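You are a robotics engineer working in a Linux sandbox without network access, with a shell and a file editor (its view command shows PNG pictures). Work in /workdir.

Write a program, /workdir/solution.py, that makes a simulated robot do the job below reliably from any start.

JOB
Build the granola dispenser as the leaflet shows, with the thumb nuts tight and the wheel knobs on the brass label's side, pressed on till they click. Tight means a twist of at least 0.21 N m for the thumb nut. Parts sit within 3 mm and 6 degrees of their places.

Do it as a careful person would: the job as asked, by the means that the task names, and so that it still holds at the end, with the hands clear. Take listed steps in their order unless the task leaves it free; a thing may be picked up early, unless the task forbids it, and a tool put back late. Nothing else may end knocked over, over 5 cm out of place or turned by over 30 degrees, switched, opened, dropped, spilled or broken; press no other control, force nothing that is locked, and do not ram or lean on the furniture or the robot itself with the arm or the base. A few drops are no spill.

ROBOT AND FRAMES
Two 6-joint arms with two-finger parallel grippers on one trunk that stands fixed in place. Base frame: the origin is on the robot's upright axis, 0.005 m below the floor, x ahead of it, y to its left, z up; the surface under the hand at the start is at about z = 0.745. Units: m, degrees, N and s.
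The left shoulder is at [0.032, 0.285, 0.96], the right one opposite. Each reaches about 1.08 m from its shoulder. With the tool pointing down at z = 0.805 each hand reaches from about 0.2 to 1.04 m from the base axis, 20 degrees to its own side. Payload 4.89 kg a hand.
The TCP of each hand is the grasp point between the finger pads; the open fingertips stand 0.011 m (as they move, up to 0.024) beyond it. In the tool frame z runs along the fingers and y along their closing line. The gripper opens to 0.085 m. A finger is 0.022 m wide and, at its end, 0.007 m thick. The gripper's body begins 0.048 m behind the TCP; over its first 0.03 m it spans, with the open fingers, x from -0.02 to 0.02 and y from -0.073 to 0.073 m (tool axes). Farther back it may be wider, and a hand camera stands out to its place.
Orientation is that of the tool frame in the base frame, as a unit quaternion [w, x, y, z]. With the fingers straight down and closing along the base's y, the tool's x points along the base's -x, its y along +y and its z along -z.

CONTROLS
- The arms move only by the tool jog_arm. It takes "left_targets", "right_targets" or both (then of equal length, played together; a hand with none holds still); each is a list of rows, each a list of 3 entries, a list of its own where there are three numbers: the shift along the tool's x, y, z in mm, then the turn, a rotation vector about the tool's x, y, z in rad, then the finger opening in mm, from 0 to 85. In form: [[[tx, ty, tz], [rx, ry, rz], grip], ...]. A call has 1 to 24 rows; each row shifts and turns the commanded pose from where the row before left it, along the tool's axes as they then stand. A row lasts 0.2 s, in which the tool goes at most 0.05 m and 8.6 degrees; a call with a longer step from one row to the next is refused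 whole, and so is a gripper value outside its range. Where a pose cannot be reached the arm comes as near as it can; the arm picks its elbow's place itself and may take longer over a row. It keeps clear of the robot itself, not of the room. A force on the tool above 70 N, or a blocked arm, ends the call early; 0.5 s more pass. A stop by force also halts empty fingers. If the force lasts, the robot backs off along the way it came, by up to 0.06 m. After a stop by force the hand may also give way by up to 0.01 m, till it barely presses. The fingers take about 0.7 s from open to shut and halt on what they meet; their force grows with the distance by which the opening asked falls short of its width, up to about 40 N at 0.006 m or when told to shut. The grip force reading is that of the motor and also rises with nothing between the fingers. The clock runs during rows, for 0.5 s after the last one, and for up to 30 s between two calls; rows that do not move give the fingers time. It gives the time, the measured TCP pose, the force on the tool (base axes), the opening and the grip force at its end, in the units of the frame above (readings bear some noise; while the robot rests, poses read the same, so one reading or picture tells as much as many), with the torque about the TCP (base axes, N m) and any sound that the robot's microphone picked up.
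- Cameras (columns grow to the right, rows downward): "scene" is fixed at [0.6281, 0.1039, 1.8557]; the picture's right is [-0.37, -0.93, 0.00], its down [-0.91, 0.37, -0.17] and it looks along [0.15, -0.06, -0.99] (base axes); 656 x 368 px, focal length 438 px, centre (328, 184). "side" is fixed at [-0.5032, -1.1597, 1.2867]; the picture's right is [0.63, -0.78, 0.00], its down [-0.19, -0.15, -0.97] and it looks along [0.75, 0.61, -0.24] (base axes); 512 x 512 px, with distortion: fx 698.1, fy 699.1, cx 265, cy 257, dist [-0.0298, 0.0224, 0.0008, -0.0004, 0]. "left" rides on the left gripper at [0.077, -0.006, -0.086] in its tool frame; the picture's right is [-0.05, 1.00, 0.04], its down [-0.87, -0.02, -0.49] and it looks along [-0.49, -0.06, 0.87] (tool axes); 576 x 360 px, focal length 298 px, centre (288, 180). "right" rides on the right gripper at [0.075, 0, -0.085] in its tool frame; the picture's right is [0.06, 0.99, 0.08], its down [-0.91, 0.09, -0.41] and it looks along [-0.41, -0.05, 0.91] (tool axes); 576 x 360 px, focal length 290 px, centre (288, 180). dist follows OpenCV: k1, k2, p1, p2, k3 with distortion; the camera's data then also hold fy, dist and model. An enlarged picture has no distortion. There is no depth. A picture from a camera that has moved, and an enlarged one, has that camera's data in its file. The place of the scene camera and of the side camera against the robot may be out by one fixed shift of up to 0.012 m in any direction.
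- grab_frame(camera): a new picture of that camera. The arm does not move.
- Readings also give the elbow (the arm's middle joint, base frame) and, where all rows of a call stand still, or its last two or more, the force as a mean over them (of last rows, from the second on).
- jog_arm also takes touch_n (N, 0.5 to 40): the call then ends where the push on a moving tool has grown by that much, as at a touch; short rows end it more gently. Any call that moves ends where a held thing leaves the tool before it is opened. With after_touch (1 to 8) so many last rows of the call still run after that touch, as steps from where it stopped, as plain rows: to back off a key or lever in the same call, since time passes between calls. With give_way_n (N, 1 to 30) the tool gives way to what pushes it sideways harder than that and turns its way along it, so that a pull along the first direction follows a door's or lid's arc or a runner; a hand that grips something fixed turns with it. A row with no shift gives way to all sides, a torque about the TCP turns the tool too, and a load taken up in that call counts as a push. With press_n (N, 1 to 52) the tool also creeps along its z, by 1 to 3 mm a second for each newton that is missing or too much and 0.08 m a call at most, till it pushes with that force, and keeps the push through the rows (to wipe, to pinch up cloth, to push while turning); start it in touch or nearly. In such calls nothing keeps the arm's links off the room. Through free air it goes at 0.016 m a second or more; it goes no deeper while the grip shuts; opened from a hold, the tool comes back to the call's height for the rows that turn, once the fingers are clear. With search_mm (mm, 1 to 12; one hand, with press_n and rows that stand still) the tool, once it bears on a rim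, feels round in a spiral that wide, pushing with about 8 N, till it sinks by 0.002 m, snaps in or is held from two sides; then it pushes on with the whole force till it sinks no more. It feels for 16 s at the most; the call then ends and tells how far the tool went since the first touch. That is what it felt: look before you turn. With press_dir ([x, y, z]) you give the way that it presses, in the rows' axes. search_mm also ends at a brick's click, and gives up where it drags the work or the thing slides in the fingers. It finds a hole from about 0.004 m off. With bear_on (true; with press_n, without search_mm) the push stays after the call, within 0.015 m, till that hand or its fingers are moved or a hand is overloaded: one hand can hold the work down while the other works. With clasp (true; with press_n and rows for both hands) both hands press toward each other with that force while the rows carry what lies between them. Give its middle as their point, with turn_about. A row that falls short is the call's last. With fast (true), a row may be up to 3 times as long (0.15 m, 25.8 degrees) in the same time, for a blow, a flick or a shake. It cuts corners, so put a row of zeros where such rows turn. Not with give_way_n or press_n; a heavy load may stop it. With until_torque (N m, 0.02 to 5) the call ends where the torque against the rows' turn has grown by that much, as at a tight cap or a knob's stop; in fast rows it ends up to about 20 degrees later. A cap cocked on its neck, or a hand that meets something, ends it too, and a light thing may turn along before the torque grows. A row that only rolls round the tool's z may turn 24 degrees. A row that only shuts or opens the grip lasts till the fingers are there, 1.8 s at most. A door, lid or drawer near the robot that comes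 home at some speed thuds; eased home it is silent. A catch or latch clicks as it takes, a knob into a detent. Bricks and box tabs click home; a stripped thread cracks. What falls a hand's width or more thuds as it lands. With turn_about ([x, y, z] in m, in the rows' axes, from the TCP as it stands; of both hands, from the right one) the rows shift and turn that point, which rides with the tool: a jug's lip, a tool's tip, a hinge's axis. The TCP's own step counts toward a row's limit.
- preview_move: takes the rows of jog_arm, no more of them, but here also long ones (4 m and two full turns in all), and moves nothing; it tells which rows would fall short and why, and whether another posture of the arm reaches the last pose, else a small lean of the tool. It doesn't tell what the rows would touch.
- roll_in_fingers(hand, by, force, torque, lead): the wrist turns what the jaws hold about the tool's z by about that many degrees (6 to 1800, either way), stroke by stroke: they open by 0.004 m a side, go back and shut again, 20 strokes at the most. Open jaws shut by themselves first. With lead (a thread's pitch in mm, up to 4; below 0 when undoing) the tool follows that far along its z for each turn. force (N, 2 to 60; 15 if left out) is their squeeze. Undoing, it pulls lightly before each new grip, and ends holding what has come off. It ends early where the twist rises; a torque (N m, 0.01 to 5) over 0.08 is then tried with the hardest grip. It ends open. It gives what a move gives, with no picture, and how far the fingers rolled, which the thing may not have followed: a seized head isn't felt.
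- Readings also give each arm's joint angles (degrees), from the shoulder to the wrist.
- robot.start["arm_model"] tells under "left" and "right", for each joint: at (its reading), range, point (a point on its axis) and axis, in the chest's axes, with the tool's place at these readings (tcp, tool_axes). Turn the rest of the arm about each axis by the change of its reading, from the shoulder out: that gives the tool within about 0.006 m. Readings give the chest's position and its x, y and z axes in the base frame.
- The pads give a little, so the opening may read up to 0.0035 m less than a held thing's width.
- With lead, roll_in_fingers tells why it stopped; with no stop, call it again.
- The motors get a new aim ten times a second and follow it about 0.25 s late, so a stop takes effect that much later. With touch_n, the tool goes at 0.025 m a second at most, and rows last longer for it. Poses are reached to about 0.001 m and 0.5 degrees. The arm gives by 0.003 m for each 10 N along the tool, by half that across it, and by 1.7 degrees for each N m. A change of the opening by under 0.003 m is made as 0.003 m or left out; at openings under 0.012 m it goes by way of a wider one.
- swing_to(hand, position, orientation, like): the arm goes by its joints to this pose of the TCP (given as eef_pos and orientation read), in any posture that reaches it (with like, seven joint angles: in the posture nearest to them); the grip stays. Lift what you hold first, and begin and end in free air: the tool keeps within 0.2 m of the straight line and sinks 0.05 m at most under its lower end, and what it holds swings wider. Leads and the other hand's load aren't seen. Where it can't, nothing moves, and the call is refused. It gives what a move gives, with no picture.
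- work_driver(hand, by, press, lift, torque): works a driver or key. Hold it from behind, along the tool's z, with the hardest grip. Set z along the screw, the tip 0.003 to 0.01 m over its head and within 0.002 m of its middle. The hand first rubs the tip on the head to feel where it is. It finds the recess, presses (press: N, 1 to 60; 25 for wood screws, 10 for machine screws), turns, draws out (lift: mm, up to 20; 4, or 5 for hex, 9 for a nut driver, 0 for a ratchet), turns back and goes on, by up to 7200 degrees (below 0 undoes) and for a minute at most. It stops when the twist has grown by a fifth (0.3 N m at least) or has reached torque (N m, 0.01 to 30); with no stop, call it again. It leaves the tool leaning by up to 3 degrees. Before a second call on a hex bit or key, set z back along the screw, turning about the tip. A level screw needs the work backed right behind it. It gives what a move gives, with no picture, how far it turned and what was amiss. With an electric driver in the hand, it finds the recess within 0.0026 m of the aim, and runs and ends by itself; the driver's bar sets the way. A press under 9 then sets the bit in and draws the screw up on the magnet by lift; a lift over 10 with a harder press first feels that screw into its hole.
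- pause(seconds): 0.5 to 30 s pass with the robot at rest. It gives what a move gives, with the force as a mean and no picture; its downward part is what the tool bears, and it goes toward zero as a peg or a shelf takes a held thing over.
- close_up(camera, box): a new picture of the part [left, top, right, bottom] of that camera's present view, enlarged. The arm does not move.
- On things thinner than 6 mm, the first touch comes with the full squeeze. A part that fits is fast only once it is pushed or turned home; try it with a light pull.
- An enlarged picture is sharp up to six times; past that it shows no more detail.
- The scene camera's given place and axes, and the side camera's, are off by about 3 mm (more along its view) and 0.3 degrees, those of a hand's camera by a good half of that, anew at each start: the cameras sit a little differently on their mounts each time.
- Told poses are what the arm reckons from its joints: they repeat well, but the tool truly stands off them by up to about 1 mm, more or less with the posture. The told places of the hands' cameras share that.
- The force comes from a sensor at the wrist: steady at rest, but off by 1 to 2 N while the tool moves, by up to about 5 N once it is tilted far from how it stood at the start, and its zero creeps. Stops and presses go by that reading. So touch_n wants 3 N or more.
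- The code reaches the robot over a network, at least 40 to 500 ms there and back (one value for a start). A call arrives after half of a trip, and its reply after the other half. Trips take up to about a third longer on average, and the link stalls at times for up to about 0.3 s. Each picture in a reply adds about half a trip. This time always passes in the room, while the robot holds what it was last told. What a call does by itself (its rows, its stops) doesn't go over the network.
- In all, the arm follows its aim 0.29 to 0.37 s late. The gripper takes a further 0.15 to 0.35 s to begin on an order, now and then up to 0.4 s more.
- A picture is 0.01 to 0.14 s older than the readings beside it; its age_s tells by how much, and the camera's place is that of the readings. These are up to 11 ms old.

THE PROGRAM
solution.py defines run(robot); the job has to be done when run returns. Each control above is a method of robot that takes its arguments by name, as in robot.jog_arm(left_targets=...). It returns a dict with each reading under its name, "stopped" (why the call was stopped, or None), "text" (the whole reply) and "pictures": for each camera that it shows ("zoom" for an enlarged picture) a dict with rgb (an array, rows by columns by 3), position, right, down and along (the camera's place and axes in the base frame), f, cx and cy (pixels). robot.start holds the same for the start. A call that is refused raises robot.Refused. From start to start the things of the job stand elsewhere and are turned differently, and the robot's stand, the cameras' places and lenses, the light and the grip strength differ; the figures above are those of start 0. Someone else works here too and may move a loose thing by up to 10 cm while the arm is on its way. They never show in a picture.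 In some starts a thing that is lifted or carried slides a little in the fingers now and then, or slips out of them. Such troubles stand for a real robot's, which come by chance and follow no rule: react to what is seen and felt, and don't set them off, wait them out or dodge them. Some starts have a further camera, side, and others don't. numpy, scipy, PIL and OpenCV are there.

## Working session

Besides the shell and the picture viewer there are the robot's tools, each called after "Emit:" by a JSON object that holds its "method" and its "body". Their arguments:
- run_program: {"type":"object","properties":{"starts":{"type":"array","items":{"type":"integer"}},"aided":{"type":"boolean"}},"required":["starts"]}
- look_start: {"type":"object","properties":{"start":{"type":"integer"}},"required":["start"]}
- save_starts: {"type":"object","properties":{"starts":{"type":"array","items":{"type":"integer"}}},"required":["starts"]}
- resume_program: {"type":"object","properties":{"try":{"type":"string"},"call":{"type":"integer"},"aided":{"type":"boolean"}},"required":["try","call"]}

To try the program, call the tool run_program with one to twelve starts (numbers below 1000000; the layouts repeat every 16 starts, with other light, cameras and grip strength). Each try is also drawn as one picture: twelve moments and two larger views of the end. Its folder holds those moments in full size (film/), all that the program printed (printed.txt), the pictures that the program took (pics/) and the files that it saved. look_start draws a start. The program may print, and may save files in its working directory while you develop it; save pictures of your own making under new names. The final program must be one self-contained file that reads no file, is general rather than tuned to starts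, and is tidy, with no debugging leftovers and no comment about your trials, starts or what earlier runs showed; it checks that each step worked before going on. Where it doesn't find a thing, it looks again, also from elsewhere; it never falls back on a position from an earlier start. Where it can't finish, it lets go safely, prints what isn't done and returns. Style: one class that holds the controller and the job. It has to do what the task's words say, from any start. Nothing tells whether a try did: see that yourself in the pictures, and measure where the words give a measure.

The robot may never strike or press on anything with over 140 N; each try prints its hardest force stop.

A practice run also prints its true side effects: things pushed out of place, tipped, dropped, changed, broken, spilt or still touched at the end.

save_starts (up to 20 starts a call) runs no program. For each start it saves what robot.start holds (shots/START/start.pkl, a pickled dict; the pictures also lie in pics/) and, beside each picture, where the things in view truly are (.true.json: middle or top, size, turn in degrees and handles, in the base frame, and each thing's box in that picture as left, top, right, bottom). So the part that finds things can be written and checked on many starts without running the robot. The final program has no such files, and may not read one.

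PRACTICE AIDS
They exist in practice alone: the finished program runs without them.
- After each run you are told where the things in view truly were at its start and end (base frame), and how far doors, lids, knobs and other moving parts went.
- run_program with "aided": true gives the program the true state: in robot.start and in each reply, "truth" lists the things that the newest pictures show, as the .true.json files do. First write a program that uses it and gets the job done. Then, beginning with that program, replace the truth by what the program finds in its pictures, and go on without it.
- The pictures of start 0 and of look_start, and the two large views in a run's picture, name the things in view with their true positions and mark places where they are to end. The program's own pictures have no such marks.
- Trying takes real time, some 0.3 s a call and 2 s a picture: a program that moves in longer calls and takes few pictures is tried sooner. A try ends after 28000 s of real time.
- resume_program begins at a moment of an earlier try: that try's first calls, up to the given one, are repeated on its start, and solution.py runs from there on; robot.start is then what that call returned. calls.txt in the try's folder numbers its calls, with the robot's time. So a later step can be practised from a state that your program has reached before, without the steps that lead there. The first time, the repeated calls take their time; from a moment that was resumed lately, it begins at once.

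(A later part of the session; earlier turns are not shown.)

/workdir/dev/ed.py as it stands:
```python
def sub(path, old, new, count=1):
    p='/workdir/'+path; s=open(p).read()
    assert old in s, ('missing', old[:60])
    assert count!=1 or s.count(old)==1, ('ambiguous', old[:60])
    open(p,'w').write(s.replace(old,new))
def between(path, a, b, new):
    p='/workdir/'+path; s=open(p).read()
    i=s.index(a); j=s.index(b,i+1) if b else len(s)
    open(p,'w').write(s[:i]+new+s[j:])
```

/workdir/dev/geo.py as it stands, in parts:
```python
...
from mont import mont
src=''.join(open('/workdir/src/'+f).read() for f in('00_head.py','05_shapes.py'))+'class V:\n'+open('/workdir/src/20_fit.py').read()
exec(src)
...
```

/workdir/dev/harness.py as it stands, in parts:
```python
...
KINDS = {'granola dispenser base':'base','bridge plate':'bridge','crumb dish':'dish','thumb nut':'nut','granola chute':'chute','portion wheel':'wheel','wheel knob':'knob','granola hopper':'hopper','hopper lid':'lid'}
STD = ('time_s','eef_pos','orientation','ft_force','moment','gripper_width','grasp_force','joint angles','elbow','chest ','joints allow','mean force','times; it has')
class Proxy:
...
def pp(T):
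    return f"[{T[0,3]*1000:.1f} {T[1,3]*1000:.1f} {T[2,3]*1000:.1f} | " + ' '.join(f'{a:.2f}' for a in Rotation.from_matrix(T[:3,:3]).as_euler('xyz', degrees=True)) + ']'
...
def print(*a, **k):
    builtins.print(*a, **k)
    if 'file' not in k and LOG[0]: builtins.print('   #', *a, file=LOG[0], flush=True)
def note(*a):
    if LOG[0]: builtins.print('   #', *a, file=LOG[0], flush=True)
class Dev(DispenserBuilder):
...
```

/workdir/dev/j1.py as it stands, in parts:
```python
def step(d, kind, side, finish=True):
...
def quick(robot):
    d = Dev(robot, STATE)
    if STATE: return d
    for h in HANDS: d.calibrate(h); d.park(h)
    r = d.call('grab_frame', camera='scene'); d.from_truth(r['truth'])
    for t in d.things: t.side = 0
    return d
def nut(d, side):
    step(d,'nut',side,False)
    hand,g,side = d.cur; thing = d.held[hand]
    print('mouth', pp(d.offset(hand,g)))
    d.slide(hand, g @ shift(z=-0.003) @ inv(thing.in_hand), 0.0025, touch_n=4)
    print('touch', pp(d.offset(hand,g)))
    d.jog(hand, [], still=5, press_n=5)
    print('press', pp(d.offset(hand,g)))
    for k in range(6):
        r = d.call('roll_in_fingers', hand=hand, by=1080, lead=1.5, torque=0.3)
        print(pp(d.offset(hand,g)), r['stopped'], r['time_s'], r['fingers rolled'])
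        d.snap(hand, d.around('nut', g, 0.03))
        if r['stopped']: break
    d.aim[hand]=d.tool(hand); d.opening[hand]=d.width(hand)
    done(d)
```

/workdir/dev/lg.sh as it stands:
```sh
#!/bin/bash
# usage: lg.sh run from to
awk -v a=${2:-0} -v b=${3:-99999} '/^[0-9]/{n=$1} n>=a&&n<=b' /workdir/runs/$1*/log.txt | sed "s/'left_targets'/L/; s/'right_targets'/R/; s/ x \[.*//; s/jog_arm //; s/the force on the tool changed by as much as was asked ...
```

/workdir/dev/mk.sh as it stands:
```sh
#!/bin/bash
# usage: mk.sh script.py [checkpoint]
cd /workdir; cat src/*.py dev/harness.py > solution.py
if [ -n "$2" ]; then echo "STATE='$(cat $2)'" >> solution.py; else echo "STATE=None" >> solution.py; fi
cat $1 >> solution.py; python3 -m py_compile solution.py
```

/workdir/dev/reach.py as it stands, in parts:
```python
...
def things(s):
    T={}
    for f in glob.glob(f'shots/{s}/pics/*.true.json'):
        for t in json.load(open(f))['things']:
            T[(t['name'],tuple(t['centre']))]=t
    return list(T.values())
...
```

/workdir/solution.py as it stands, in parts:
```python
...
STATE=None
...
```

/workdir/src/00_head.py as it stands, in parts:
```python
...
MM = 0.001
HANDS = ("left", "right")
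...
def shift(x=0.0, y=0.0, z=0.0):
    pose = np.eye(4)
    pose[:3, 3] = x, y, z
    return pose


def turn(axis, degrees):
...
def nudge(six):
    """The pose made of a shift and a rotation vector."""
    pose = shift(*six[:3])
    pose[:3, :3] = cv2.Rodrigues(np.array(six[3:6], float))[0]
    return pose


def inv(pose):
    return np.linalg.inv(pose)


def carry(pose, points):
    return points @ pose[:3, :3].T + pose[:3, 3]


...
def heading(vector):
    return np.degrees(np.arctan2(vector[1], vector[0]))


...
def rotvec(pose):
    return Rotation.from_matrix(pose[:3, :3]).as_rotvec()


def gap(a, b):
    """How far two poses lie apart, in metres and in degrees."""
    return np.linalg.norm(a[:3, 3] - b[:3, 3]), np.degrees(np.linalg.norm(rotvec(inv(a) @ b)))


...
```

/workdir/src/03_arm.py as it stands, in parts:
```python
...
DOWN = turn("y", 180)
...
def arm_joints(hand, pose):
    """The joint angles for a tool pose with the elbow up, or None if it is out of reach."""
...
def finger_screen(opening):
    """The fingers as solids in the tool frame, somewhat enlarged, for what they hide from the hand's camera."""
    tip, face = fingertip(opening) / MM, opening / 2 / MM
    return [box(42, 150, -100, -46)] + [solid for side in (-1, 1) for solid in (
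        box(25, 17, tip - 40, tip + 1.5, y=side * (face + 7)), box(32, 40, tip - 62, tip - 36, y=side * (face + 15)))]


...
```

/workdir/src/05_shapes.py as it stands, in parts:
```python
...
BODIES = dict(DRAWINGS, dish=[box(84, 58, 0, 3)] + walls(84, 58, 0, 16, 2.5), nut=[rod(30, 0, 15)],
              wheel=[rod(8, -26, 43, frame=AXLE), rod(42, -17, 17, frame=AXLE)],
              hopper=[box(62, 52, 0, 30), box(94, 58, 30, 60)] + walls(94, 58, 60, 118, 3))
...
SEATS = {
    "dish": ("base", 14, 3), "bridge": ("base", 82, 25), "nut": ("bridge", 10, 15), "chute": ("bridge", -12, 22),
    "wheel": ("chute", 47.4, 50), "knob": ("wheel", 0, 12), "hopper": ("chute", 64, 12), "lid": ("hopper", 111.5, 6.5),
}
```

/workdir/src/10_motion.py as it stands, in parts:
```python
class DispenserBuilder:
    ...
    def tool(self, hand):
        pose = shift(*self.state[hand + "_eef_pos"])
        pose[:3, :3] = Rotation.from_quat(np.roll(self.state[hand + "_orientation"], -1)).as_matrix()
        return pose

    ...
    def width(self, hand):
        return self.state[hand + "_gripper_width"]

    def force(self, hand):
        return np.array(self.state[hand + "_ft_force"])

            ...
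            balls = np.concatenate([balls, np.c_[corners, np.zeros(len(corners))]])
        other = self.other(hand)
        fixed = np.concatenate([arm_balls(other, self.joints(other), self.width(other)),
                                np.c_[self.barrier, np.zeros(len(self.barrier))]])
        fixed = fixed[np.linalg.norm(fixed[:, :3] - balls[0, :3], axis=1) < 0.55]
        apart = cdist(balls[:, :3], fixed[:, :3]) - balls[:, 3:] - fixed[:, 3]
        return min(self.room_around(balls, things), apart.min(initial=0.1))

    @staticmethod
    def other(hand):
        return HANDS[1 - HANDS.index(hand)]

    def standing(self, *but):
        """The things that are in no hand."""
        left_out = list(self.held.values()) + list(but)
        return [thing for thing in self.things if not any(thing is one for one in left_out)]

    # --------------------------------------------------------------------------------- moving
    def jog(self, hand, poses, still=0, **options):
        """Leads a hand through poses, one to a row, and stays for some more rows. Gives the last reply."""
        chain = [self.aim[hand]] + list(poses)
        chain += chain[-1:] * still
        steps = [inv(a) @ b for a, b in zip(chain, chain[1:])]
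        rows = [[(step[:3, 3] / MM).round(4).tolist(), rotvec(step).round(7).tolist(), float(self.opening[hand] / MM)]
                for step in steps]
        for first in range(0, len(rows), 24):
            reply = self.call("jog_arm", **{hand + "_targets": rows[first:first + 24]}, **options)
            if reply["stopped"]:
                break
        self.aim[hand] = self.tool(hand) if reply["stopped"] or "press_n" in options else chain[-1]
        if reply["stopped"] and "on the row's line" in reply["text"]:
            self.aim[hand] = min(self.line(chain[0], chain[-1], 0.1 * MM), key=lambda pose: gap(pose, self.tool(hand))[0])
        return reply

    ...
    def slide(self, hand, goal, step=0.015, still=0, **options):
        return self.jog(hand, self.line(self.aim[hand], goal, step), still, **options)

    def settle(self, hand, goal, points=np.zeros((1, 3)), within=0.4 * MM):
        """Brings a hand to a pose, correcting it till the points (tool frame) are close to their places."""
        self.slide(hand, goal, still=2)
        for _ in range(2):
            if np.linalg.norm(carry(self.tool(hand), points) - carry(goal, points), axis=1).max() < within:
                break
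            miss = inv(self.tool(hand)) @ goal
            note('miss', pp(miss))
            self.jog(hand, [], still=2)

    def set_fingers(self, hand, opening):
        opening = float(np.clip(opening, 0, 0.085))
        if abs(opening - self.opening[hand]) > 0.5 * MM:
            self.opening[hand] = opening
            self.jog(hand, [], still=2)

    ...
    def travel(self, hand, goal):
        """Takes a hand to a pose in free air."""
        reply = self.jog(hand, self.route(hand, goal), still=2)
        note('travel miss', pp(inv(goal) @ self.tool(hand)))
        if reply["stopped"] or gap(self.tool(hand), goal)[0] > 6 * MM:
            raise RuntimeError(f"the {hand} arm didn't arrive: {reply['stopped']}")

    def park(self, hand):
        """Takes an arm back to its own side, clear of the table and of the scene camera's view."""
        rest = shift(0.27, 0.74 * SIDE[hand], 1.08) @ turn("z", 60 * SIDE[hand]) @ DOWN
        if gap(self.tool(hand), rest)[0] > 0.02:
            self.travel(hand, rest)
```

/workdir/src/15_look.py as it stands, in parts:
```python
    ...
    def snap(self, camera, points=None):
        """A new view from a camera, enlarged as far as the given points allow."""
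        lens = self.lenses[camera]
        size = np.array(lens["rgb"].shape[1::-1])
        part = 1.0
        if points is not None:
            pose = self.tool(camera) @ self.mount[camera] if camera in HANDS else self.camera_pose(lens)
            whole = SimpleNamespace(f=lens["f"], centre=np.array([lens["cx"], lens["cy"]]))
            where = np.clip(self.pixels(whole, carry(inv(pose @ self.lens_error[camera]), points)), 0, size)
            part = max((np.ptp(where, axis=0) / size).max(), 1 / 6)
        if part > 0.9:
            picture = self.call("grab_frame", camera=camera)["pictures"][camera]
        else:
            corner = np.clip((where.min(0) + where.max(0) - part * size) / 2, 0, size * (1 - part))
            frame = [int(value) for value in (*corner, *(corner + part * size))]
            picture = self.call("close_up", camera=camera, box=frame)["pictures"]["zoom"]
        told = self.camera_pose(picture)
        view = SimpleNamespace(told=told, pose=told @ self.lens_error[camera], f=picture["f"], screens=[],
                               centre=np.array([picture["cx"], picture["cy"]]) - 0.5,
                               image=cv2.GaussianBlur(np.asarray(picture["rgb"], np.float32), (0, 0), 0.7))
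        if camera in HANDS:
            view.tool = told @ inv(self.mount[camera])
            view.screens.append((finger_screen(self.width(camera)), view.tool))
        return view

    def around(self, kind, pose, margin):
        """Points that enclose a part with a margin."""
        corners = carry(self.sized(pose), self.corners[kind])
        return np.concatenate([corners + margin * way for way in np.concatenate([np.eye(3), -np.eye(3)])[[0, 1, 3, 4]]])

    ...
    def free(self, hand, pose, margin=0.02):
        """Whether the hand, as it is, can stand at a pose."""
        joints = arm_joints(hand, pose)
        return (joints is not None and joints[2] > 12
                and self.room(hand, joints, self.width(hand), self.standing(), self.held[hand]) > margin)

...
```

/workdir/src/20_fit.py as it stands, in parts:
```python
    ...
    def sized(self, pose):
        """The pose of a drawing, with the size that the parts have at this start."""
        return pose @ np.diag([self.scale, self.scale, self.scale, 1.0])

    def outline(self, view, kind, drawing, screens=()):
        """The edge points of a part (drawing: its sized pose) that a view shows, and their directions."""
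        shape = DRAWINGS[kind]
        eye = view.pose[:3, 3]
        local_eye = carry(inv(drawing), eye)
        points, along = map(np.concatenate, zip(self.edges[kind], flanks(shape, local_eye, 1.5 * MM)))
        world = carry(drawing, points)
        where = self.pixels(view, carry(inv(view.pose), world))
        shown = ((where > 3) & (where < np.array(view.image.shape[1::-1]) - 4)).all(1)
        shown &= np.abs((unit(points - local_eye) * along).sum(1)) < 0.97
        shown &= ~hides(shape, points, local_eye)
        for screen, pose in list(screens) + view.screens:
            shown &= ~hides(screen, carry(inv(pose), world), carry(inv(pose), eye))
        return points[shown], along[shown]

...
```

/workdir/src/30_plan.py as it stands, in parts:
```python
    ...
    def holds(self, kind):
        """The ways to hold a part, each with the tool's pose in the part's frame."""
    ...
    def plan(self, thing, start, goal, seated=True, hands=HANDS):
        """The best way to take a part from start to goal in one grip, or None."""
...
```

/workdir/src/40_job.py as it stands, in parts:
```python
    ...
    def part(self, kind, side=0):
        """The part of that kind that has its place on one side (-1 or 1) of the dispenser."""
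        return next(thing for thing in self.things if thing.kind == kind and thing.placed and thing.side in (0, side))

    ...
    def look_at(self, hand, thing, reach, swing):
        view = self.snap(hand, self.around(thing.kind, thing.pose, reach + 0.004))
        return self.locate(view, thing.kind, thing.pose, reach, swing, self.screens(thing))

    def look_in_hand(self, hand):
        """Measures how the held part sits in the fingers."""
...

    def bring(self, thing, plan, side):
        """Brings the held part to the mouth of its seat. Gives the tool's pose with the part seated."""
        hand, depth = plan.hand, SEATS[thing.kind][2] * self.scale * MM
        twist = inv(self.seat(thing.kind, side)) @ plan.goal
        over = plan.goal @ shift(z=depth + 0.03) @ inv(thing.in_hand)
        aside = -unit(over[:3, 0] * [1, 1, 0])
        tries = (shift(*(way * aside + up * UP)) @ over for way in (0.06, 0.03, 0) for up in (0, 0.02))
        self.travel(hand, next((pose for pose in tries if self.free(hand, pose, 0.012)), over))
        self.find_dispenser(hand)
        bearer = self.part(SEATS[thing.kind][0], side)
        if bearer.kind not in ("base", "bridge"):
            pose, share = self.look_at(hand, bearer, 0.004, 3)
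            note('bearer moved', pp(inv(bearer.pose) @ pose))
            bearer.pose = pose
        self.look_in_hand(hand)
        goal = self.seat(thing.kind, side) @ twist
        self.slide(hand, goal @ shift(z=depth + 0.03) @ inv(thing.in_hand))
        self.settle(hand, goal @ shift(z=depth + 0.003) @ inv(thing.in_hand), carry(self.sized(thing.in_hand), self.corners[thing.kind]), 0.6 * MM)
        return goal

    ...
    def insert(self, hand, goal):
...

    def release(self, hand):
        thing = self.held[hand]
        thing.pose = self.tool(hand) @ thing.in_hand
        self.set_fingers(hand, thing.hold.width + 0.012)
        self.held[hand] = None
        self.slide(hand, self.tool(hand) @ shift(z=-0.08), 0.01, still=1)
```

```bash
cd /workdir; python3 - <<'E'
import sys; sys.path.insert(0,'dev')
from ed import *
sub('dev/harness.py',"'chest ','joints allow','mean force','times; it has')","'chest ','mean force')")
E
cat > dev/r.py <<'E'
def run(robot):
    d = Dev(robot, STATE)
    for h in HANDS: d.park(h)
    hand='right'
    d.travel(hand, shift(0.7,-0.2,1.0)@DOWN)
    def prev(poses):
        chain=[d.aim[hand]]+poses
        rows=[[(s[:3,3]/MM).tolist(), rotvec(s).tolist(), 50] for s in (inv(a)@b for a,b in zip(chain,chain[1:]))]
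        return robot.preview_move(right_targets=rows)
    for z in (0.76,0.85,1.0):
      for r in (0.6,0.75,0.86,0.9):
        poses=[shift(0.06+r*np.cos(np.radians(a)),-0.42+r*np.sin(np.radians(a)),z)@turn('z',a)@DOWN for a in range(10,70,4)]
        rep=prev(poses)
        print(z,r,arm_joints(hand,poses[0]), rep['text'][:420].replace('\n',' | '))
    print(rep.keys())
E
cat dev/j1.py dev/r.py > dev/t.py; dev/mk.sh dev/t.py; dev/lg.sh 014_start15 19 200 | grep -v -e "miss" -e close_up -e checkpoint | head -150
```

```text
19 grab_frame right}  taken
   # fit bridge [19] share 0.94 [821.3 -14.6 876.0 | 0.05 -0.12 86.16]
   # in hand change [-0.1 -0.0 1.9 | -0.13 0.31 -0.16]
20 {R: 5} 43.5 r [0.8181, -0.0768, 0.9007] F[0.0, 0.5, -3.0] M[-0.08, 0.0, 0.01] w0.0579 g37.8 
21 {R: 4} 45.1 r [0.8181, -0.0769, 0.874] F[0.0, 0.9, -2.5] M[-0.15, -0.02, 0.01] w0.0579 g37.9 
22 {R: 2} 46.3 r [0.8181, -0.0769, 0.8741] F[0.2, 0.6, -2.6] M[-0.1, 0.02, 0.01] w0.0579 g37.7 
23 {R: 2} 47.5 r [0.8181, -0.0769, 0.8741] F[-0.2, 0.6, -2.7] M[-0.1, -0.05, 0.01] w0.0579 g37.2 
   # at mouth [0.1 0.4 29.7 | 0.22 -0.09 0.30]
24 {R: 13, touch_n: 4} 50.2 r [0.8184, -0.0761, 0.8557] F[-0.6, 1.3, -0.6] M[-0.37, 0.03, -0.06] w0.0579 g37.1 stopped in row 10: TOUCH (line)
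   # after descent [0.9 0.1 11.3 | 0.22 0.07 0.30]
25 {R: 3, press_n: 10, press_dir: [0.0, -0.0, 1.0], search_mm: 3} 55.3 r [0.8181, -0.0752, 0.8458] F[-0.9, 0.9, -1.2] M[-0.17, -0.16, -0.02] w0.0579 g37.7 the right tool went since the first touch: [-0.0003, 0.0012, -0.0101] | stopped in row 3: it sank and bea
   # after search [2.0 0.4 1.4 | -0.08 -0.59 0.06]
26 {R: 6, press_n: 8, press_dir: [0.0, -0.0, 1.0]} 57.4 r [0.8181, -0.0752, 0.8458] F[-2.8, 0.5, 4.1] M[-0.21, -0.21, -0.02] w0.0579 g38.0 
   # after press [2.1 0.4 1.4 | -0.08 -0.75 0.14]
27 {R: 2} 59.6 r [0.8181, -0.0752, 0.8457] F[-0.9, 0.9, 0.3] M[-0.11, -0.15, 0.01] w0.0704 g0.1 
28 {R: 9} 62.2 r [0.8184, -0.0764, 0.922] F[-0.4, 1.0, -0.1] M[-0.16, -0.05, -0.01] w0.0704 g0.1 
   # fit bridge [29] share 0.91 [818.5 -74.2 822.1 | 0.00 0.00 -94.05]
   #   result [-2.2 -0.1 1.0 | 0.00 0.00 0.07] 0.91
   # nut -1 left tilt 0 w 0.03 cost 2.03 plan s 0.3
30 {R: 24} 68.6 r [0.5845, -0.6745, 1.0842] F[-0.3, 0.9, 0.8] M[-0.13, -0.05, 0.0] w0.0704 g0.1 
31 {R: 19} 73.2 r [0.271, -0.7399, 1.0772] F[0.0, 0.8, 0.4] M[-0.1, -0.01, 0.01] w0.0704 g0.1 
32 {L: 24} 79.5 l [0.703, 0.4599, 1.0022] F[-0.6, 0.2, -0.1] M[-0.04, -0.09, 0.0] w0.0445 g0.1 
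33 {L: 15} 83.3 l [0.7491, 0.147, 0.8568] F[-0.2, 0.1, 0.2] M[0.0, -0.05, 0.02] w0.0445 g0.2 
   # fit nut [34] share 0.88 [745.9 144.8 738.8 | 0.00 0.00 -13.00]
35 {L: 4} 85.2 l [0.7489, 0.1468, 0.8068] F[0.1, -0.2, 0.1] M[0.04, 0.02, 0.02] w0.0445 g0.1 
36 {L: 9, touch_n: 5} 87.8 l [0.7491, 0.1469, 0.7668] F[0.6, -0.2, 0.5] M[0.04, 0.08, 0.01] w0.0445 g0.0 
37 {L: 3} 89.2 l [0.749, 0.1469, 0.7668] F[0.2, -0.1, 0.4] M[0.03, 0.03, 0.02] w0.0445 g0.0 
38 {L: 2} 90.5 l [0.749, 0.1469, 0.7668] F[0.5, -0.1, 0.7] M[0.02, 0.06, 0.02] w0.0445 g0.0 
39 {L: 2} 91.7 l [0.749, 0.1469, 0.7668] F[0.3, 0.1, 0.6] M[0.0, 0.05, 0.02] w0.0445 g0.1 
40 {L: 2} 93.5 l [0.749, 0.147, 0.7669] F[0.4, 0.4, 0.6] M[-0.01, 0.05, 0.01] w0.0288 g37.9 
   # width 0.0288 0.03
41 {L: 15} 97.3 l [0.8507, 0.0304, 0.9052] F[0.3, -0.1, -0.5] M[0.03, 0.05, 0.0] w0.0288 g37.5 
42 grab_frame left}  taken
   # fit bridge [42] share 0.93 [818.3 -74.3 822.2 | 0.00 0.00 -94.00]
   # dispenser moved [0.1 -0.2 0.0 | 0.00 0.00 0.05]
   # fit nut [43] share 0.98 [849.2 32.4 876.8 | -0.03 0.61 -48.81]
   # in hand change [1.9 0.0 0.9 | 0.43 0.59 0.00]
44 {L: 2} 99.2 l [0.8308, 0.0512, 0.9062] F[0.0, -0.4, -0.8] M[0.07, 0.0, 0.0] w0.0288 g37.3 
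45 {L: 4} 100.9 l [0.8317, 0.0518, 0.8791] F[-0.1, -0.4, -0.3] M[0.05, -0.03, 0.01] w0.0288 g37.6 
46 {L: 2} 102.1 l [0.8317, 0.0519, 0.879] F[-0.1, -0.2, -0.3] M[0.03, -0.02, 0.01] w0.0288 g37.9 
47 {L: 2} 103.3 l [0.8317, 0.0519, 0.879] F[0.1, -0.2, -0.2] M[0.03, 0.01, 0.02] w0.0288 g37.4 
   # mouth [0.4 3.9 18.4 | 0.05 0.06 0.23]
48 {L: 9, touch_n: 4} 105.0 l [0.8319, 0.0519, 0.8738] F[-0.1, 0.3, 1.0] M[-0.03, -0.02, 0.01] w0.0288 g38.0 stopped in row 5: TOUCH (line)
   # touch [0.5 4.1 13.2 | 0.05 0.06 0.23]
49 {L: 5, press_n: 5} 106.8 l [0.8319, 0.0519, 0.8738] F[-1.2, 1.0, 5.9] M[-0.05, 0.02, 0.01] w0.0288 g37.1 
   # press [0.5 4.1 13.2 | 0.05 0.06 0.23]
50 roll_in_fingers {hand: left, by: 1080, lead: 1.5, torque: 0.3} 127.9 l [0.8314, 0.0461, 0.8818] F[-0.6, 0.0, 0.5] M[0.02, -0.09, 0.01] w0.0 g27.7 fingers rolled: 120.0 | strokes: 2 | stopped: the grip shut on nothing
   # [6.1 -2.2 21.2 | -1.00 -0.39 60.25] the grip shut on nothing 127.9 120.0
52 {L: 2} 129.9 l [0.8314, 0.046, 0.8818] F[-0.7, 0.1, 0.5] M[-0.01, -0.1, 0.01] w0.0416 g0.1 
53 {L: 9} 132.6 l [0.83, 0.0469, 0.9622] F[-0.3, -0.1, -0.7] M[0.02, -0.05, 0.0] w0.0416 g0.1 
   # fit nut [54] share 0.33 [823.1 49.9 832.2 | 0.00 0.01 -94.00]
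   #   result [1.7 -3.9 0.0 | 0.00 0.00 -0.00] 0.33
   # chute 1 left tilt -20 w 0.054 cost 1.41 plan s 0.2
55 {L: 14} 137.3 l [0.7506, 0.3641, 0.8982] F[-0.3, 0.4, -0.3] M[-0.02, -0.07, 0.0] w0.0688 g0.0 
   # fit chute [56] share 0.86 [783.5 357.7 738.1 | 0.01 0.00 -99.88]
57 {L: 4} 139.2 l [0.7668, 0.3611, 0.8504] F[-0.3, 0.2, -0.1] M[-0.03, -0.06, 0.02] w0.0688 g0.1 
58 {L: 9, touch_n: 5} 141.8 l [0.7804, 0.3584, 0.813] F[-0.6, 0.7, -0.2] M[-0.07, -0.09, -0.02] w0.0688 g0.0 
59 {L: 3} 143.2 l [0.7804, 0.3584, 0.8129] F[-0.6, 0.4, -0.2] M[-0.03, -0.09, -0.01] w0.0688 g0.1 
60 {L: 2} 145.8 l [0.7804, 0.3584, 0.8131] F[-0.5, 0.5, 0.1] M[-0.04, -0.07, -0.02] w0.0541 g37.5 
   # width 0.0541 0.054
61 {L: 24} 151.4 l [0.8409, -0.1272, 0.937] F[-1.0, 0.6, -0.9] M[-0.07, -0.14, -0.02] w0.0541 g37.0 
62 {L: 1} 152.4 l [0.8409, -0.1268, 0.9372] F[-1.0, 0.3, -1.0] M[-0.03, -0.16, -0.01] w0.0541 g37.3 
63 grab_frame left}  taken
   # fit bridge [63] share 0.94 [818.3 -74.5 822.1 | 0.00 0.01 -93.97]
   # dispenser moved [0.2 -0.1 -0.1 | 0.00 0.00 0.04]
   # fit chute [64] share 0.70 [843.4 -127.3 862.3 | -1.72 -0.00 -93.95]
   # in hand change [-0.9 -0.1 0.2 | 0.01 1.95 -0.30]
65 {L: 3} 154.6 l [0.8103, -0.1246, 0.9365] F[0.2, 0.2, -1.0] M[0.02, 0.0, 0.0] w0.0541 g37.6 
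66 {L: 4} 156.2 l [0.8099, -0.1245, 0.9098] F[-0.4, 0.2, -0.3] M[0.0, -0.06, 0.01] w0.0541 g37.0 
67 {L: 2} 157.4 l [0.8099, -0.1245, 0.9099] F[-0.8, 0.0, -0.4] M[0.01, -0.1, 0.02] w0.0541 g37.7 
68 {L: 2} 158.6 l [0.8099, -0.1245, 0.9099] F[-0.5, 0.2, -0.1] M[-0.01, -0.06, 0.01] w0.0541 g37.5 
   # at mouth [-0.4 -0.5 25.4 | -0.26 -0.00 -0.06]
69 {L: 12, touch_n: 4} 160.4 l [0.8099, -0.1248, 0.9036] F[-1.2, 0.0, -0.6] M[0.03, -0.12, 0.02] w0.0541 g37.5 stopped in row 5: TOUCH (line)
   # after descent [-0.3 -0.3 19.1 | -0.15 0.09 0.08]
70 {L: 3, press_n: 10, press_dir: [0.37, -0.0, 0.93], search_mm: 3} 179.0 l [0.8103, -0.1243, 0.8848] F[-0.6, -1.0, 7.0] M[0.1, -0.02, -0.01] w0.0541 g37.7 the left tool went since the first touch: [0.0006, 0.0002, -0.0003]
   # after search [-0.7 -0.1 0.3 | -0.27 0.18 -2.24]
71 {L: 6, press_n: 8, press_dir: [0.37, -0.0, 0.93]} 181.0 l [0.8102, -0.1243, 0.8848] F[0.4, 0.2, 7.1] M[0.2, -0.04, -0.02] w0.0541 g37.4 
   # after press [-0.7 -0.2 0.3 | -0.26 0.10 -1.79]
72 {L: 2} 183.5 l [0.8102, -0.1242, 0.8849] F[-0.5, 0.1, -0.5] M[0.02, -0.1, -0.01] w0.0656 g0.1 
73 {L: 10} 186.3 l [0.7806, -0.1219, 0.9546] F[0.2, 0.1, -0.6] M[0.0, 0.0, -0.01] w0.0656 g0.1 
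   # fit chute [74] share 0.86 [814.7 -125.0 809.7 | 0.01 0.00 -95.77]
   #   result [-0.4 -0.1 -0.3 | 0.01 -0.00 -1.80] 0.86
   # wheel 1 left tilt 10 w 0.069 cost 2.04 plan s 0.5
75 {L: 19} 192.2 l [0.883, 0.2809, 0.8489] F[-1.1, 0.1, 0.0] M[0.0, -0.14, 0.03] w0.0835 g0.0 
   # fit wheel [76] share 0.80 [879.3 262.2 757.3 | 0.00 -0.00 -131.22]
77 {L: 4} 194.1 l [0.8773, 0.2741, 0.7993] F[-0.8, -0.7, 0.4] M[0.11, -0.09, 0.02] w0.0835 g0.0 
78 {L: 9, touch_n: 5} 196.7 l [0.873, 0.2694, 0.7602] F[0.0, 0.0, -0.2] M[0.0, 0.0, 0.02] w0.0835 g0.0 
79 {L: 3} 198.2 l [0.873, 0.2696, 0.7602] F[-0.1, 0.3, 0.2] M[-0.04, 0.0, 0.02] w0.0835 g0.1 
80 {L: 2} 199.4 l [0.873, 0.2696, 0.7602] F[-0.2, -0.1, 0.0] M[0.02, -0.02, 0.02] w0.0835 g0.1 
81 {L: 2} 200.6 l [0.873, 0.2696, 0.7601] F[-0.1, 0.0, -0.2] M[0.0, 0.0, 0.01] w0.0835 g0.2 
82 {L: 2} 202.9 l [0.873, 0.2696, 0.7604] F[-0.6, 0.0, 0.0] M[0.01, -0.06, 0.01] w0.0688 g38.1 
   # width 0.0688 0.069
83 {L: 19} 207.5 l [0.814, -0.0482, 0.938] F[-1.1, 0.9, -0.5] M[-0.12, -0.11, 0.06] w0.0688 g37.8 
84 grab_frame left}  taken
   # fit bridge [84] share 0.91 [819.3 -70.1 822.3 | 0.00 0.01 -94.39]
   # dispenser moved [-4.5 0.7 0.2 | 0.00 -0.00 -0.42]
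   # fit chute [85] share 0.84 [815.0 -124.9 810.1 | 0.01 0.00 -95.79]
   # bearer moved [4.4 0.1 0.1 | 0.00 -0.00 0.40]
   # fit wheel [86] share 0.75 [822.7 -50.8 934.6 | 0.14 -9.63 -95.74]
   # in hand change [0.3 0.3 -2.7 | 0.01 -0.23 0.07]
87 {L: 5} 210.3 l [0.8083, -0.1087, 0.9354] F[-0.6, 0.7, -1.1] M[-0.13, -0.05, 0.04] w0.0688 g38.1 
88 {L: 4} 211.9 l [0.8077, -0.1131, 0.9092] F[-0.1, 0.4, -0.4] M[-0.05, 0.02, 0.02] w0.0688 g37.4 
89 {L: 2} 213.2 l [0.8077, -0.113, 0.9091] F[-0.5, 0.5, -0.3] M[-0.05, -0.03, 0.03] w0.0688 g37.2 
90 {L: 2} 214.4 l [0.8077, -0.113, 0.9092] F[-0.5, 0.4, -0.4] M[-0.05, -0.03, 0.03] w0.0688 g37.6 
   # at mouth [-1.0 0.2 49.4 | 0.06 -0.16 -0.04]
91 {L: 23, touch_n: 4} 216.9 l [0.808, -0.1157, 0.894] F[-1.1, 0.2, -0.4] M[-0.03, -0.12, 0.06] w0.0688 g37.9 stopped in row 9: TOUCH (line)
   # after descent [-1.1 0.7 34.0 | 0.14 -0.22 0.05]
92 {L: 3, press_n: 10, press_dir: [-0.18, 0.0, 0.98], search_mm: 3} 224.9 l [0.8062, -0.1219, 0.861] F[-0.6, 0.7, 0.9] M[-0.13, 0.01, 0.03] w0.0688 g37.9 the left tool went since the first touch: [-0.0018, -0.0055, -0.0322] | stopped in row 3: it sank and bear
   # after search [-0.6 -0.4 0.4 | 0.20 0.19 0.62]
93 {L: 6, press_n: 8, press_dir: [-0.18, 0.0, 0.98]} 226.9 l [0.8066, -0.1223, 0.861] F[-1.6, 0.8, 8.3] M[-0.1, 0.08, 0.05] w0.0688 g38.0 
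   # after press [-0.3 0.0 0.3 | 0.29 0.10 0.53]
94 {L: 2} 229.0 l [0.8066, -0.1222, 0.8611] F[-0.5, 0.4, -0.1] M[-0.05, -0.03, 0.04] w0.0813 g0.1 
95 {L: 10} 231.8 l [0.8084, -0.0949, 0.9317] F[-0.7, 0.3, -1.2] M[-0.09, -0.07, 0.03] w0.0813 g0.0 
   # fit wheel [96] share 0.89 [815.5 -124.8 857.1 | 0.01 0.00 -95.02]
   #   result [-0.2 0.5 -0.4 | -0.00 0.00 0.77] 0.89
   # hopper 1 left tilt -38 w 0.058 cost 3.26 plan s 0.4
97 {L: 20} 237.6 l [0.8938, 0.1775, 0.9179] F[-0.9, 0.2, -0.9] M[0.0, -0.19, -0.01] w0.0723 g0.0 
   # fit hopper [98] share 0.90 [953.0 160.9 738.5 | 0.01 -0.00 -16.33]
99 {L: 4} 239.7 l [0.9234, 0.1695, 0.8785] F[-1.2, 0.9, 0.0] M[-0.06, -0.14, -0.03] w0.0723 g0.0 
100 {L: 8, touch_n: 5} 242.1 l [0.9468, 0.162, 0.8463] F[-1.0, 0.7, 0.0] M[-0.05, -0.1, -0.03] w0.0723 g0.1 
101 {L: 3} 243.5 l [0.9468, 0.162, 0.8462] F[-1.1, 0.7, 0.1] M[-0.04, -0.1, -0.03] w0.0723 g0.0 
102 {L: 2} 244.7 l [0.9468, 0.162, 0.8462] F[-0.9, 0.8, 0.0] M[-0.04, -0.09, -0.03] w0.0723 g0.2 
103 {L: 2} 245.9 l [0.9468, 0.162, 0.8462] F[-0.9, 0.9, 0.1] M[-0.06, -0.08, -0.04] w0.0723 g0.1 
104 {L: 2} 248.4 l [0.9468, 0.1621, 0.8464] F[-1.2, 1.0, 0.2] M[-0.06, -0.11, -0.04] w0.0579 g37.7 
   # width 0.0579 0.058
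105 {L: 23} 253.9 l [0.8118, -0.1503, 1.0228] F[-0.7, 0.3, -1.0] M[-0.04, -0.03, 0.06] w0.0579 g37.0 
106 grab_frame left}  taken
   # fit bridge [106] share 0.88 [813.7 -68.8 822.3 | 0.00 0.01 -95.44]
   # dispenser moved [-0.9 -5.7 0.0 | 0.00 -0.00 -1.05]
   # fit chute [107] share 0.00 [808.3 -123.5 810.1 | 0.01 0.00 -96.84]
   # bearer moved [-0.0 -0.0 0.0 | 0.00 0.00 0.00]
   # fit hopper [108] share 0.72 [811.0 -155.2 915.2 | 0.02 0.48 -95.89]
   # in hand change [-3.5 -0.0 -3.4 | 0.10 0.06 0.00]
109 {L: 3} 256.3 l [0.8083, -0.1176, 1.0181] F[-1.0, -0.3, -1.6] M[-0.01, -0.07, 0.07] w0.0579 g37.4 
110 {L: 4} 257.9 l [0.8083, -0.1173, 0.9939] F[-0.9, 0.8, 4.3] M[-0.08, -0.09, 0.05] w0.0579 g37.4 
111 {L: 2} 259.2 l [0.8083, -0.1174, 0.9939] F[-1.0, 0.8, 4.1] M[-0.07, -0.1, 0.06] w0.0579 g37.7 
112 {L: 2} 260.4 l [0.8083, -0.1174, 0.9939] F[-1.2, 0.6, 4.2] M[-0.08, -0.13, 0.08] w0.0579 g37.6 
   # at mouth [-0.3 -0.2 12.6 | 0.29 0.21 0.14]
113 {L: 8, touch_n: 4} 261.7 l [0.8083, -0.1173, 0.9939] F[-1.3, 0.7, 0.9] M[-0.06, -0.04, 0.08] w0.0579 g37.2 stopped in row 3: TOUCH (line)
   # after descent [-0.3 -0.0 12.6 | 0.38 0.14 0.17]
114 {L: 3, press_n: 10, press_dir: [0.61, -0.01, 0.79], search_mm: 3} 279.1 l [0.8106, -0.1179, 0.9932] F[-0.3, 1.3, 6.3] M[-0.22, -0.21, 0.11] w0.0579 g37.7 the left tool went since the first touch: [0.002, -0.0005, -0.0008]
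   # after search [0.5 3.2 12.0 | 0.86 -0.09 -0.45]
115 {L: 6, press_n: 8, press_dir: [0.61, -0.01, 0.79]} 281.1 l [0.8108, -0.118, 0.9932] F[-0.2, 1.2, 8.2] M[-0.27, -0.27, 0.08] w0.0579 g37.8 
   # after press [0.4 2.9 11.9 | 0.62 -0.02 -0.53]
116 {L: 2} 283.6 l [0.8107, -0.1178, 0.9934] F[-0.9, 0.7, -0.5] M[-0.08, -0.03, 0.06] w0.0701 g0.2 
117 {L: 10} 286.4 l [0.8162, -0.0699, 1.0513] F[-0.7, 0.6, -1.0] M[-0.13, -0.02, 0.04] w0.0701 g0.1 heard: thud, thud, thud
   # fit hopper [118] share 0.51 [812.2 -124.0 874.2 | 0.01 0.00 -97.19]
   #   result [0.0 3.9 0.1 | -0.00 0.00 -0.35] 0.51
   # lid 1 left tilt -30 w 0.04 cost 5.35 plan s 0.4
119 {L: 17} 291.8 l [0.7846, 0.1844, 0.8503] F[0.0, 0.2, 0.3] M[0.02, 0.02, -0.01] w0.0541 g0.1 
```

Emit:
{"method": "run_program", "body": {"starts": [4], "aided": true}}

```text
start 4: the program ran to its end; ended at 25 s after 17 calls; force stops 0; side effects: none; picture: runs/015_start4/film.png
truly, at the start (base frame, m): granola dispenser base middle [0.849, -0.152, 0.787], turned -91.0 degrees; bridge plate middle [0.701, -0.1, 0.741], turned -98.0 degrees; crumb dish middle [0.75, 0.097, 0.744], turned -6.0 degrees; granola chute middle [0.999, 0.194, 0.773], turned -7.0 degrees; portion wheel middle [0.77, 0.21, 0.754], turned -98.0 degrees; granola hopper middle [1.033, -0.188, 0.793], turned -5.0 degrees; hopper lid middle [0.868, 0.098, 0.749], turned -29.0 degrees; crumb dish middle [0.689, -0.353, 0.744], turned -54.0 degrees; granola chute middle [0.926, -0.536, 0.773], turned -177.0 degrees; portion wheel middle [0.803, -0.468, 0.754], turned -73.0 degrees; granola hopper middle [0.945, -0.36, 0.793], turned 145.0 degrees; hopper lid middle [0.785, -0.369, 0.749], turned -105.0 degrees; thumb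 nut middle [0.686, 0.168, 0.743], turned -135.0 degrees; wheel knob middle [0.616, -0.395, 0.747], turned -108.0 degrees; thumb nut middle [0.89, 0.265, 0.743], turned 155.0 degrees; wheel knob middle [0.754, -0.521, 0.747], turned -159.0 degrees
truly, at the end (base frame, m): granola dispenser base middle [0.849, -0.152, 0.787], turned -91.0 degrees; bridge plate middle [0.701, -0.1, 0.741], turned -98.0 degrees; crumb dish middle [0.75, 0.097, 0.744], turned -6.0 degrees; granola chute middle [0.999, 0.194, 0.773], turned -7.0 degrees; portion wheel middle [0.77, 0.21, 0.754], turned -98.0 degrees; granola hopper middle [1.033, -0.188, 0.793], turned -5.0 degrees; hopper lid middle [0.868, 0.098, 0.749], turned -29.0 degrees; crumb dish middle [0.689, -0.353, 0.744], turned -54.0 degrees; granola chute middle [0.926, -0.536, 0.773], turned -177.0 degrees; portion wheel middle [0.803, -0.468, 0.754], turned -73.0 degrees; granola hopper middle [0.945, -0.36, 0.793], turned 145.0 degrees; hopper lid middle [0.785, -0.369, 0.749], turned -105.0 degrees; thumb nut middle [0.686, 0.168, 0.743], turned -135.0 degrees; wheel knob middle [0.616, -0.395, 0.747], turned -108.0 degrees; thumb nut middle [0.89, 0.265, 0.743], turned 155.0 degrees; wheel knob middle [0.754, -0.521, 0.747], turned -159.0 degrees
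0.76 0.6 [ -2.9   34.67 107.01 141.68  90.   -12.9 ] every row is in reach
0.76 0.75 [ -0.29  49.53  77.09 126.62  90.   -10.29] every row is in reach
0.76 0.86 [  1.04  64.52  46.53 111.05  90.    -8.96] every row is in reach
0.76 0.9 [  1.44  73.07  28.96 102.04  90.    -8.56] every row is in reach
0.85 0.6 [ -2.9   25.64 104.21 129.85  90.   -12.9 ] every row is in reach
0.85 0.75 [ -0.29  42.91  74.31 117.22  90.   -10.29] every row is in reach
0.85 0.86 [  1.04  59.57  42.7  102.27  90.    -8.96] every row is in reach
0.85 0.9 [ 1.44 69.58 22.79 92.38 90.   -8.56] every row is in reach
1.0 0.6 [ -2.9   15.58  93.39 108.96  90.   -12.9 ] every row is in reach
1.0 0.75 [ -0.29  36.15  62.82  98.98  90.   -10.29] every row is in reach
1.0 0.86 [ 1.04 58.41 22.88 81.29 90.   -8.96] every row is in reach
1.0 0.9 None right hand would fall short: row 1, 2, 3, 4, 5, 6, 7, 8, 9, 10, 11, 12, 13, 14, 15 (row 1: joint 3 at its end (1 is at the shoulder); short by 0.023 m and 1.0 degrees; no clear posture reaches the last pose from here; it does with the tool turned by [28.0, 11.0, 0.0] degrees about the base axes)
dict_keys(['stopped', 'text', 'right hand would fall short', 'truth', 'pictures'])
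```

```bash
cd /workdir; python3 - <<'E'
import sys; sys.path.insert(0,'dev')
from ed import *
between('src/10_motion.py','        self.aim[hand] = self.tool(hand) if reply["stopped"] or','    @staticmethod\n    def line','''        self.expect(hand, chain[-1])
        return reply

    def expect(self, hand, pose):
        """Reckons the commanded pose: between the pose asked for and the measured one, and never far from that."""
        miss = inv(self.tool(hand)) @ pose
        limit = np.array([0.4 * MM] * 3 + [0.003] * 3)
        six = np.r_[miss[:3, 3], rotvec(miss)] / 2
        self.aim[hand] = self.tool(hand) @ nudge(six * (np.abs(six) < 1.5 * limit))

''')
between('src/10_motion.py','        for _ in range(2):\n            if np.linalg.norm(carry(self.tool','    def set_fingers','''        for _ in range(3):
            if np.linalg.norm(carry(self.tool(hand), points) - carry(goal, points), axis=1).max() < within:
                break
            note('miss', pp(inv(self.tool(hand)) @ goal))
            self.jog(hand, [goal], still=1)

''')
sub('src/10_motion.py',"""        note('travel miss', pp(inv(goal) @ self.tool(hand)))
""","""        note('travel miss', pp(inv(goal) @ self.tool(hand)))
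        if not reply["stopped"] and gap(self.tool(hand), goal)[0] > 4 * MM:
            reply = self.slide(hand, goal, still=2)
""")
sub('src/20_fit.py',"np.array(view.image.shape[1::-1]) - 4","view.size - 4")
sub('src/15_look.py','f=picture["f"], screens=[],','f=picture["f"], screens=[], size=np.array(picture["rgb"].shape[1::-1]),')
between('src/40_job.py','    def bring(','    def release','''    def vantage(self, hand, near, thing):
        """A pose close to a given one from which the hand's camera sees much of a thing, past what the hand holds."""
        lens, load = self.lenses[hand], self.held[hand]
        best, best_merit = near, -1.0
        for way, bearing, up in [(0, 0, 0)] + list(itertools.product((0.04, 0.08, 0.12), range(0, 360, 45), (0, 0.04))):
            pose = shift(*turn("z", heading(near[:3, 1]) + bearing)[:2, 0] * way, up) @ near
            screens = [(finger_screen(self.width(hand)), pose)]
            if load is not None:
                screens.append((BODIES[load.kind], pose @ self.sized(load.in_hand)))
            view = SimpleNamespace(pose=pose @ self.mount[hand], f=lens["f"], centre=np.array([lens["cx"], lens["cy"]]),
                                   size=np.array(lens["rgb"].shape[1::-1]), screens=screens)
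            merit = len(self.outline(view, thing.kind, self.sized(thing.pose))[0]) * (1 - 1.5 * (way + up))
            if merit > best_merit and self.free(hand, pose, 0.012):
                best, best_merit = pose, merit
        return best

    def bring(self, thing, plan, side):
        """Brings the held part to the mouth of its seat. Gives the tool's pose with the part seated."""
        hand, depth = plan.hand, SEATS[thing.kind][2] * self.scale * MM
        seat = self.seat(thing.kind, side)
        thing.twist = inv(seat) @ plan.goal
        over = seat @ shift(z=depth + 0.03) @ thing.twist @ inv(thing.in_hand)
        bearer = self.part(SEATS[thing.kind][0], side)
        self.travel(hand, self.vantage(hand, over, bearer))
        pose, share = self.look_at(hand, bearer, 0.004, 3)
        note('bearer moved', pp(inv(bearer.pose) @ pose))
        bearer.pose = pose
        self.look_in_hand(hand)
        seat = self.seat(thing.kind, side)
        self.slide(hand, seat @ shift(z=depth + 0.03) @ thing.twist @ inv(thing.in_hand))
        self.settle(hand, seat @ shift(z=depth + 0.003) @ thing.twist @ inv(thing.in_hand), carry(self.sized(thing.in_hand), self.corners[thing.kind]), 0.6 * MM)
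        return seat

    def offset(self, hand, seat):
        """Where the held part is, in the frame of its seat."""
        return inv(seat) @ self.tool(hand) @ self.held[hand].in_hand @ inv(self.held[hand].twist)

    def insert(self, hand, seat):
        thing = self.held[hand]
        note('at mouth', pp(self.offset(hand, seat)))
        self.slide(hand, shift(*seat[:3, 2] * -(self.offset(hand, seat)[2, 3] + 0.003)) @ self.aim[hand], 0.0025, touch_n=6)
        note('after descent', pp(self.offset(hand, seat)))
        way = (-self.tool(hand)[:3, :3].T @ seat[:3, 2]).tolist()
        if self.offset(hand, seat)[2, 3] > 1.5 * MM:
            self.jog(hand, [], still=5 + int(self.offset(hand, seat)[2, 3] / 0.003), press_n=7, press_dir=way)
            note('after press', pp(self.offset(hand, seat)))
        if self.offset(hand, seat)[2, 3] > 1.5 * MM:
            self.jog(hand, [], still=3, press_n=8, press_dir=way, search_mm=3)
            note('after search', pp(self.offset(hand, seat)))

''')
sub('src/05_shapes.py','"dish": ("base", 14, 3), "bridge": ("base", 82, 25)','"dish": ("base", 14, 3), "bridge": ("base", 83, 25)')
sub('dev/j1.py',"d.slide(hand, g @ shift(z=-0.003) @ inv(thing.in_hand), 0.0025, touch_n=4)","d.slide(hand, shift(z=-0.02) @ d.aim[hand], 0.0025, touch_n=4)")
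E
cat > dev/r.py <<'E'
def knob(d, side):
    step(d,'knob',side,False)
    hand,g,side = d.cur; thing = d.held[hand]
    print('mouth', pp(d.offset(hand,g)))
    for k in range(11):
        r = d.slide(hand, shift(*g[:3,2]*-0.002) @ d.aim[hand], still=2)
        d.snap(hand, d.around('wheel', d.part('wheel',side).pose, 0.03))
        print('step', pp(d.offset(hand,g)), d.force(hand), r.get('heard'))
        if np.linalg.norm(d.force(hand))>9: break
def run(robot):
    d = quick(robot)
    step(d,'bridge',0)
    if d.things[0].pose[1,3] < -0.1:
        nut(d,1); step(d,'chute',1); step(d,'hopper',1); step(d,'lid',1)
    else:
        step(d,'chute',1); step(d,'wheel',1); knob(d,1)
E
cat dev/j1.py dev/r.py > dev/t.py; dev/mk.sh dev/t.py
```

```text
(no output)
```

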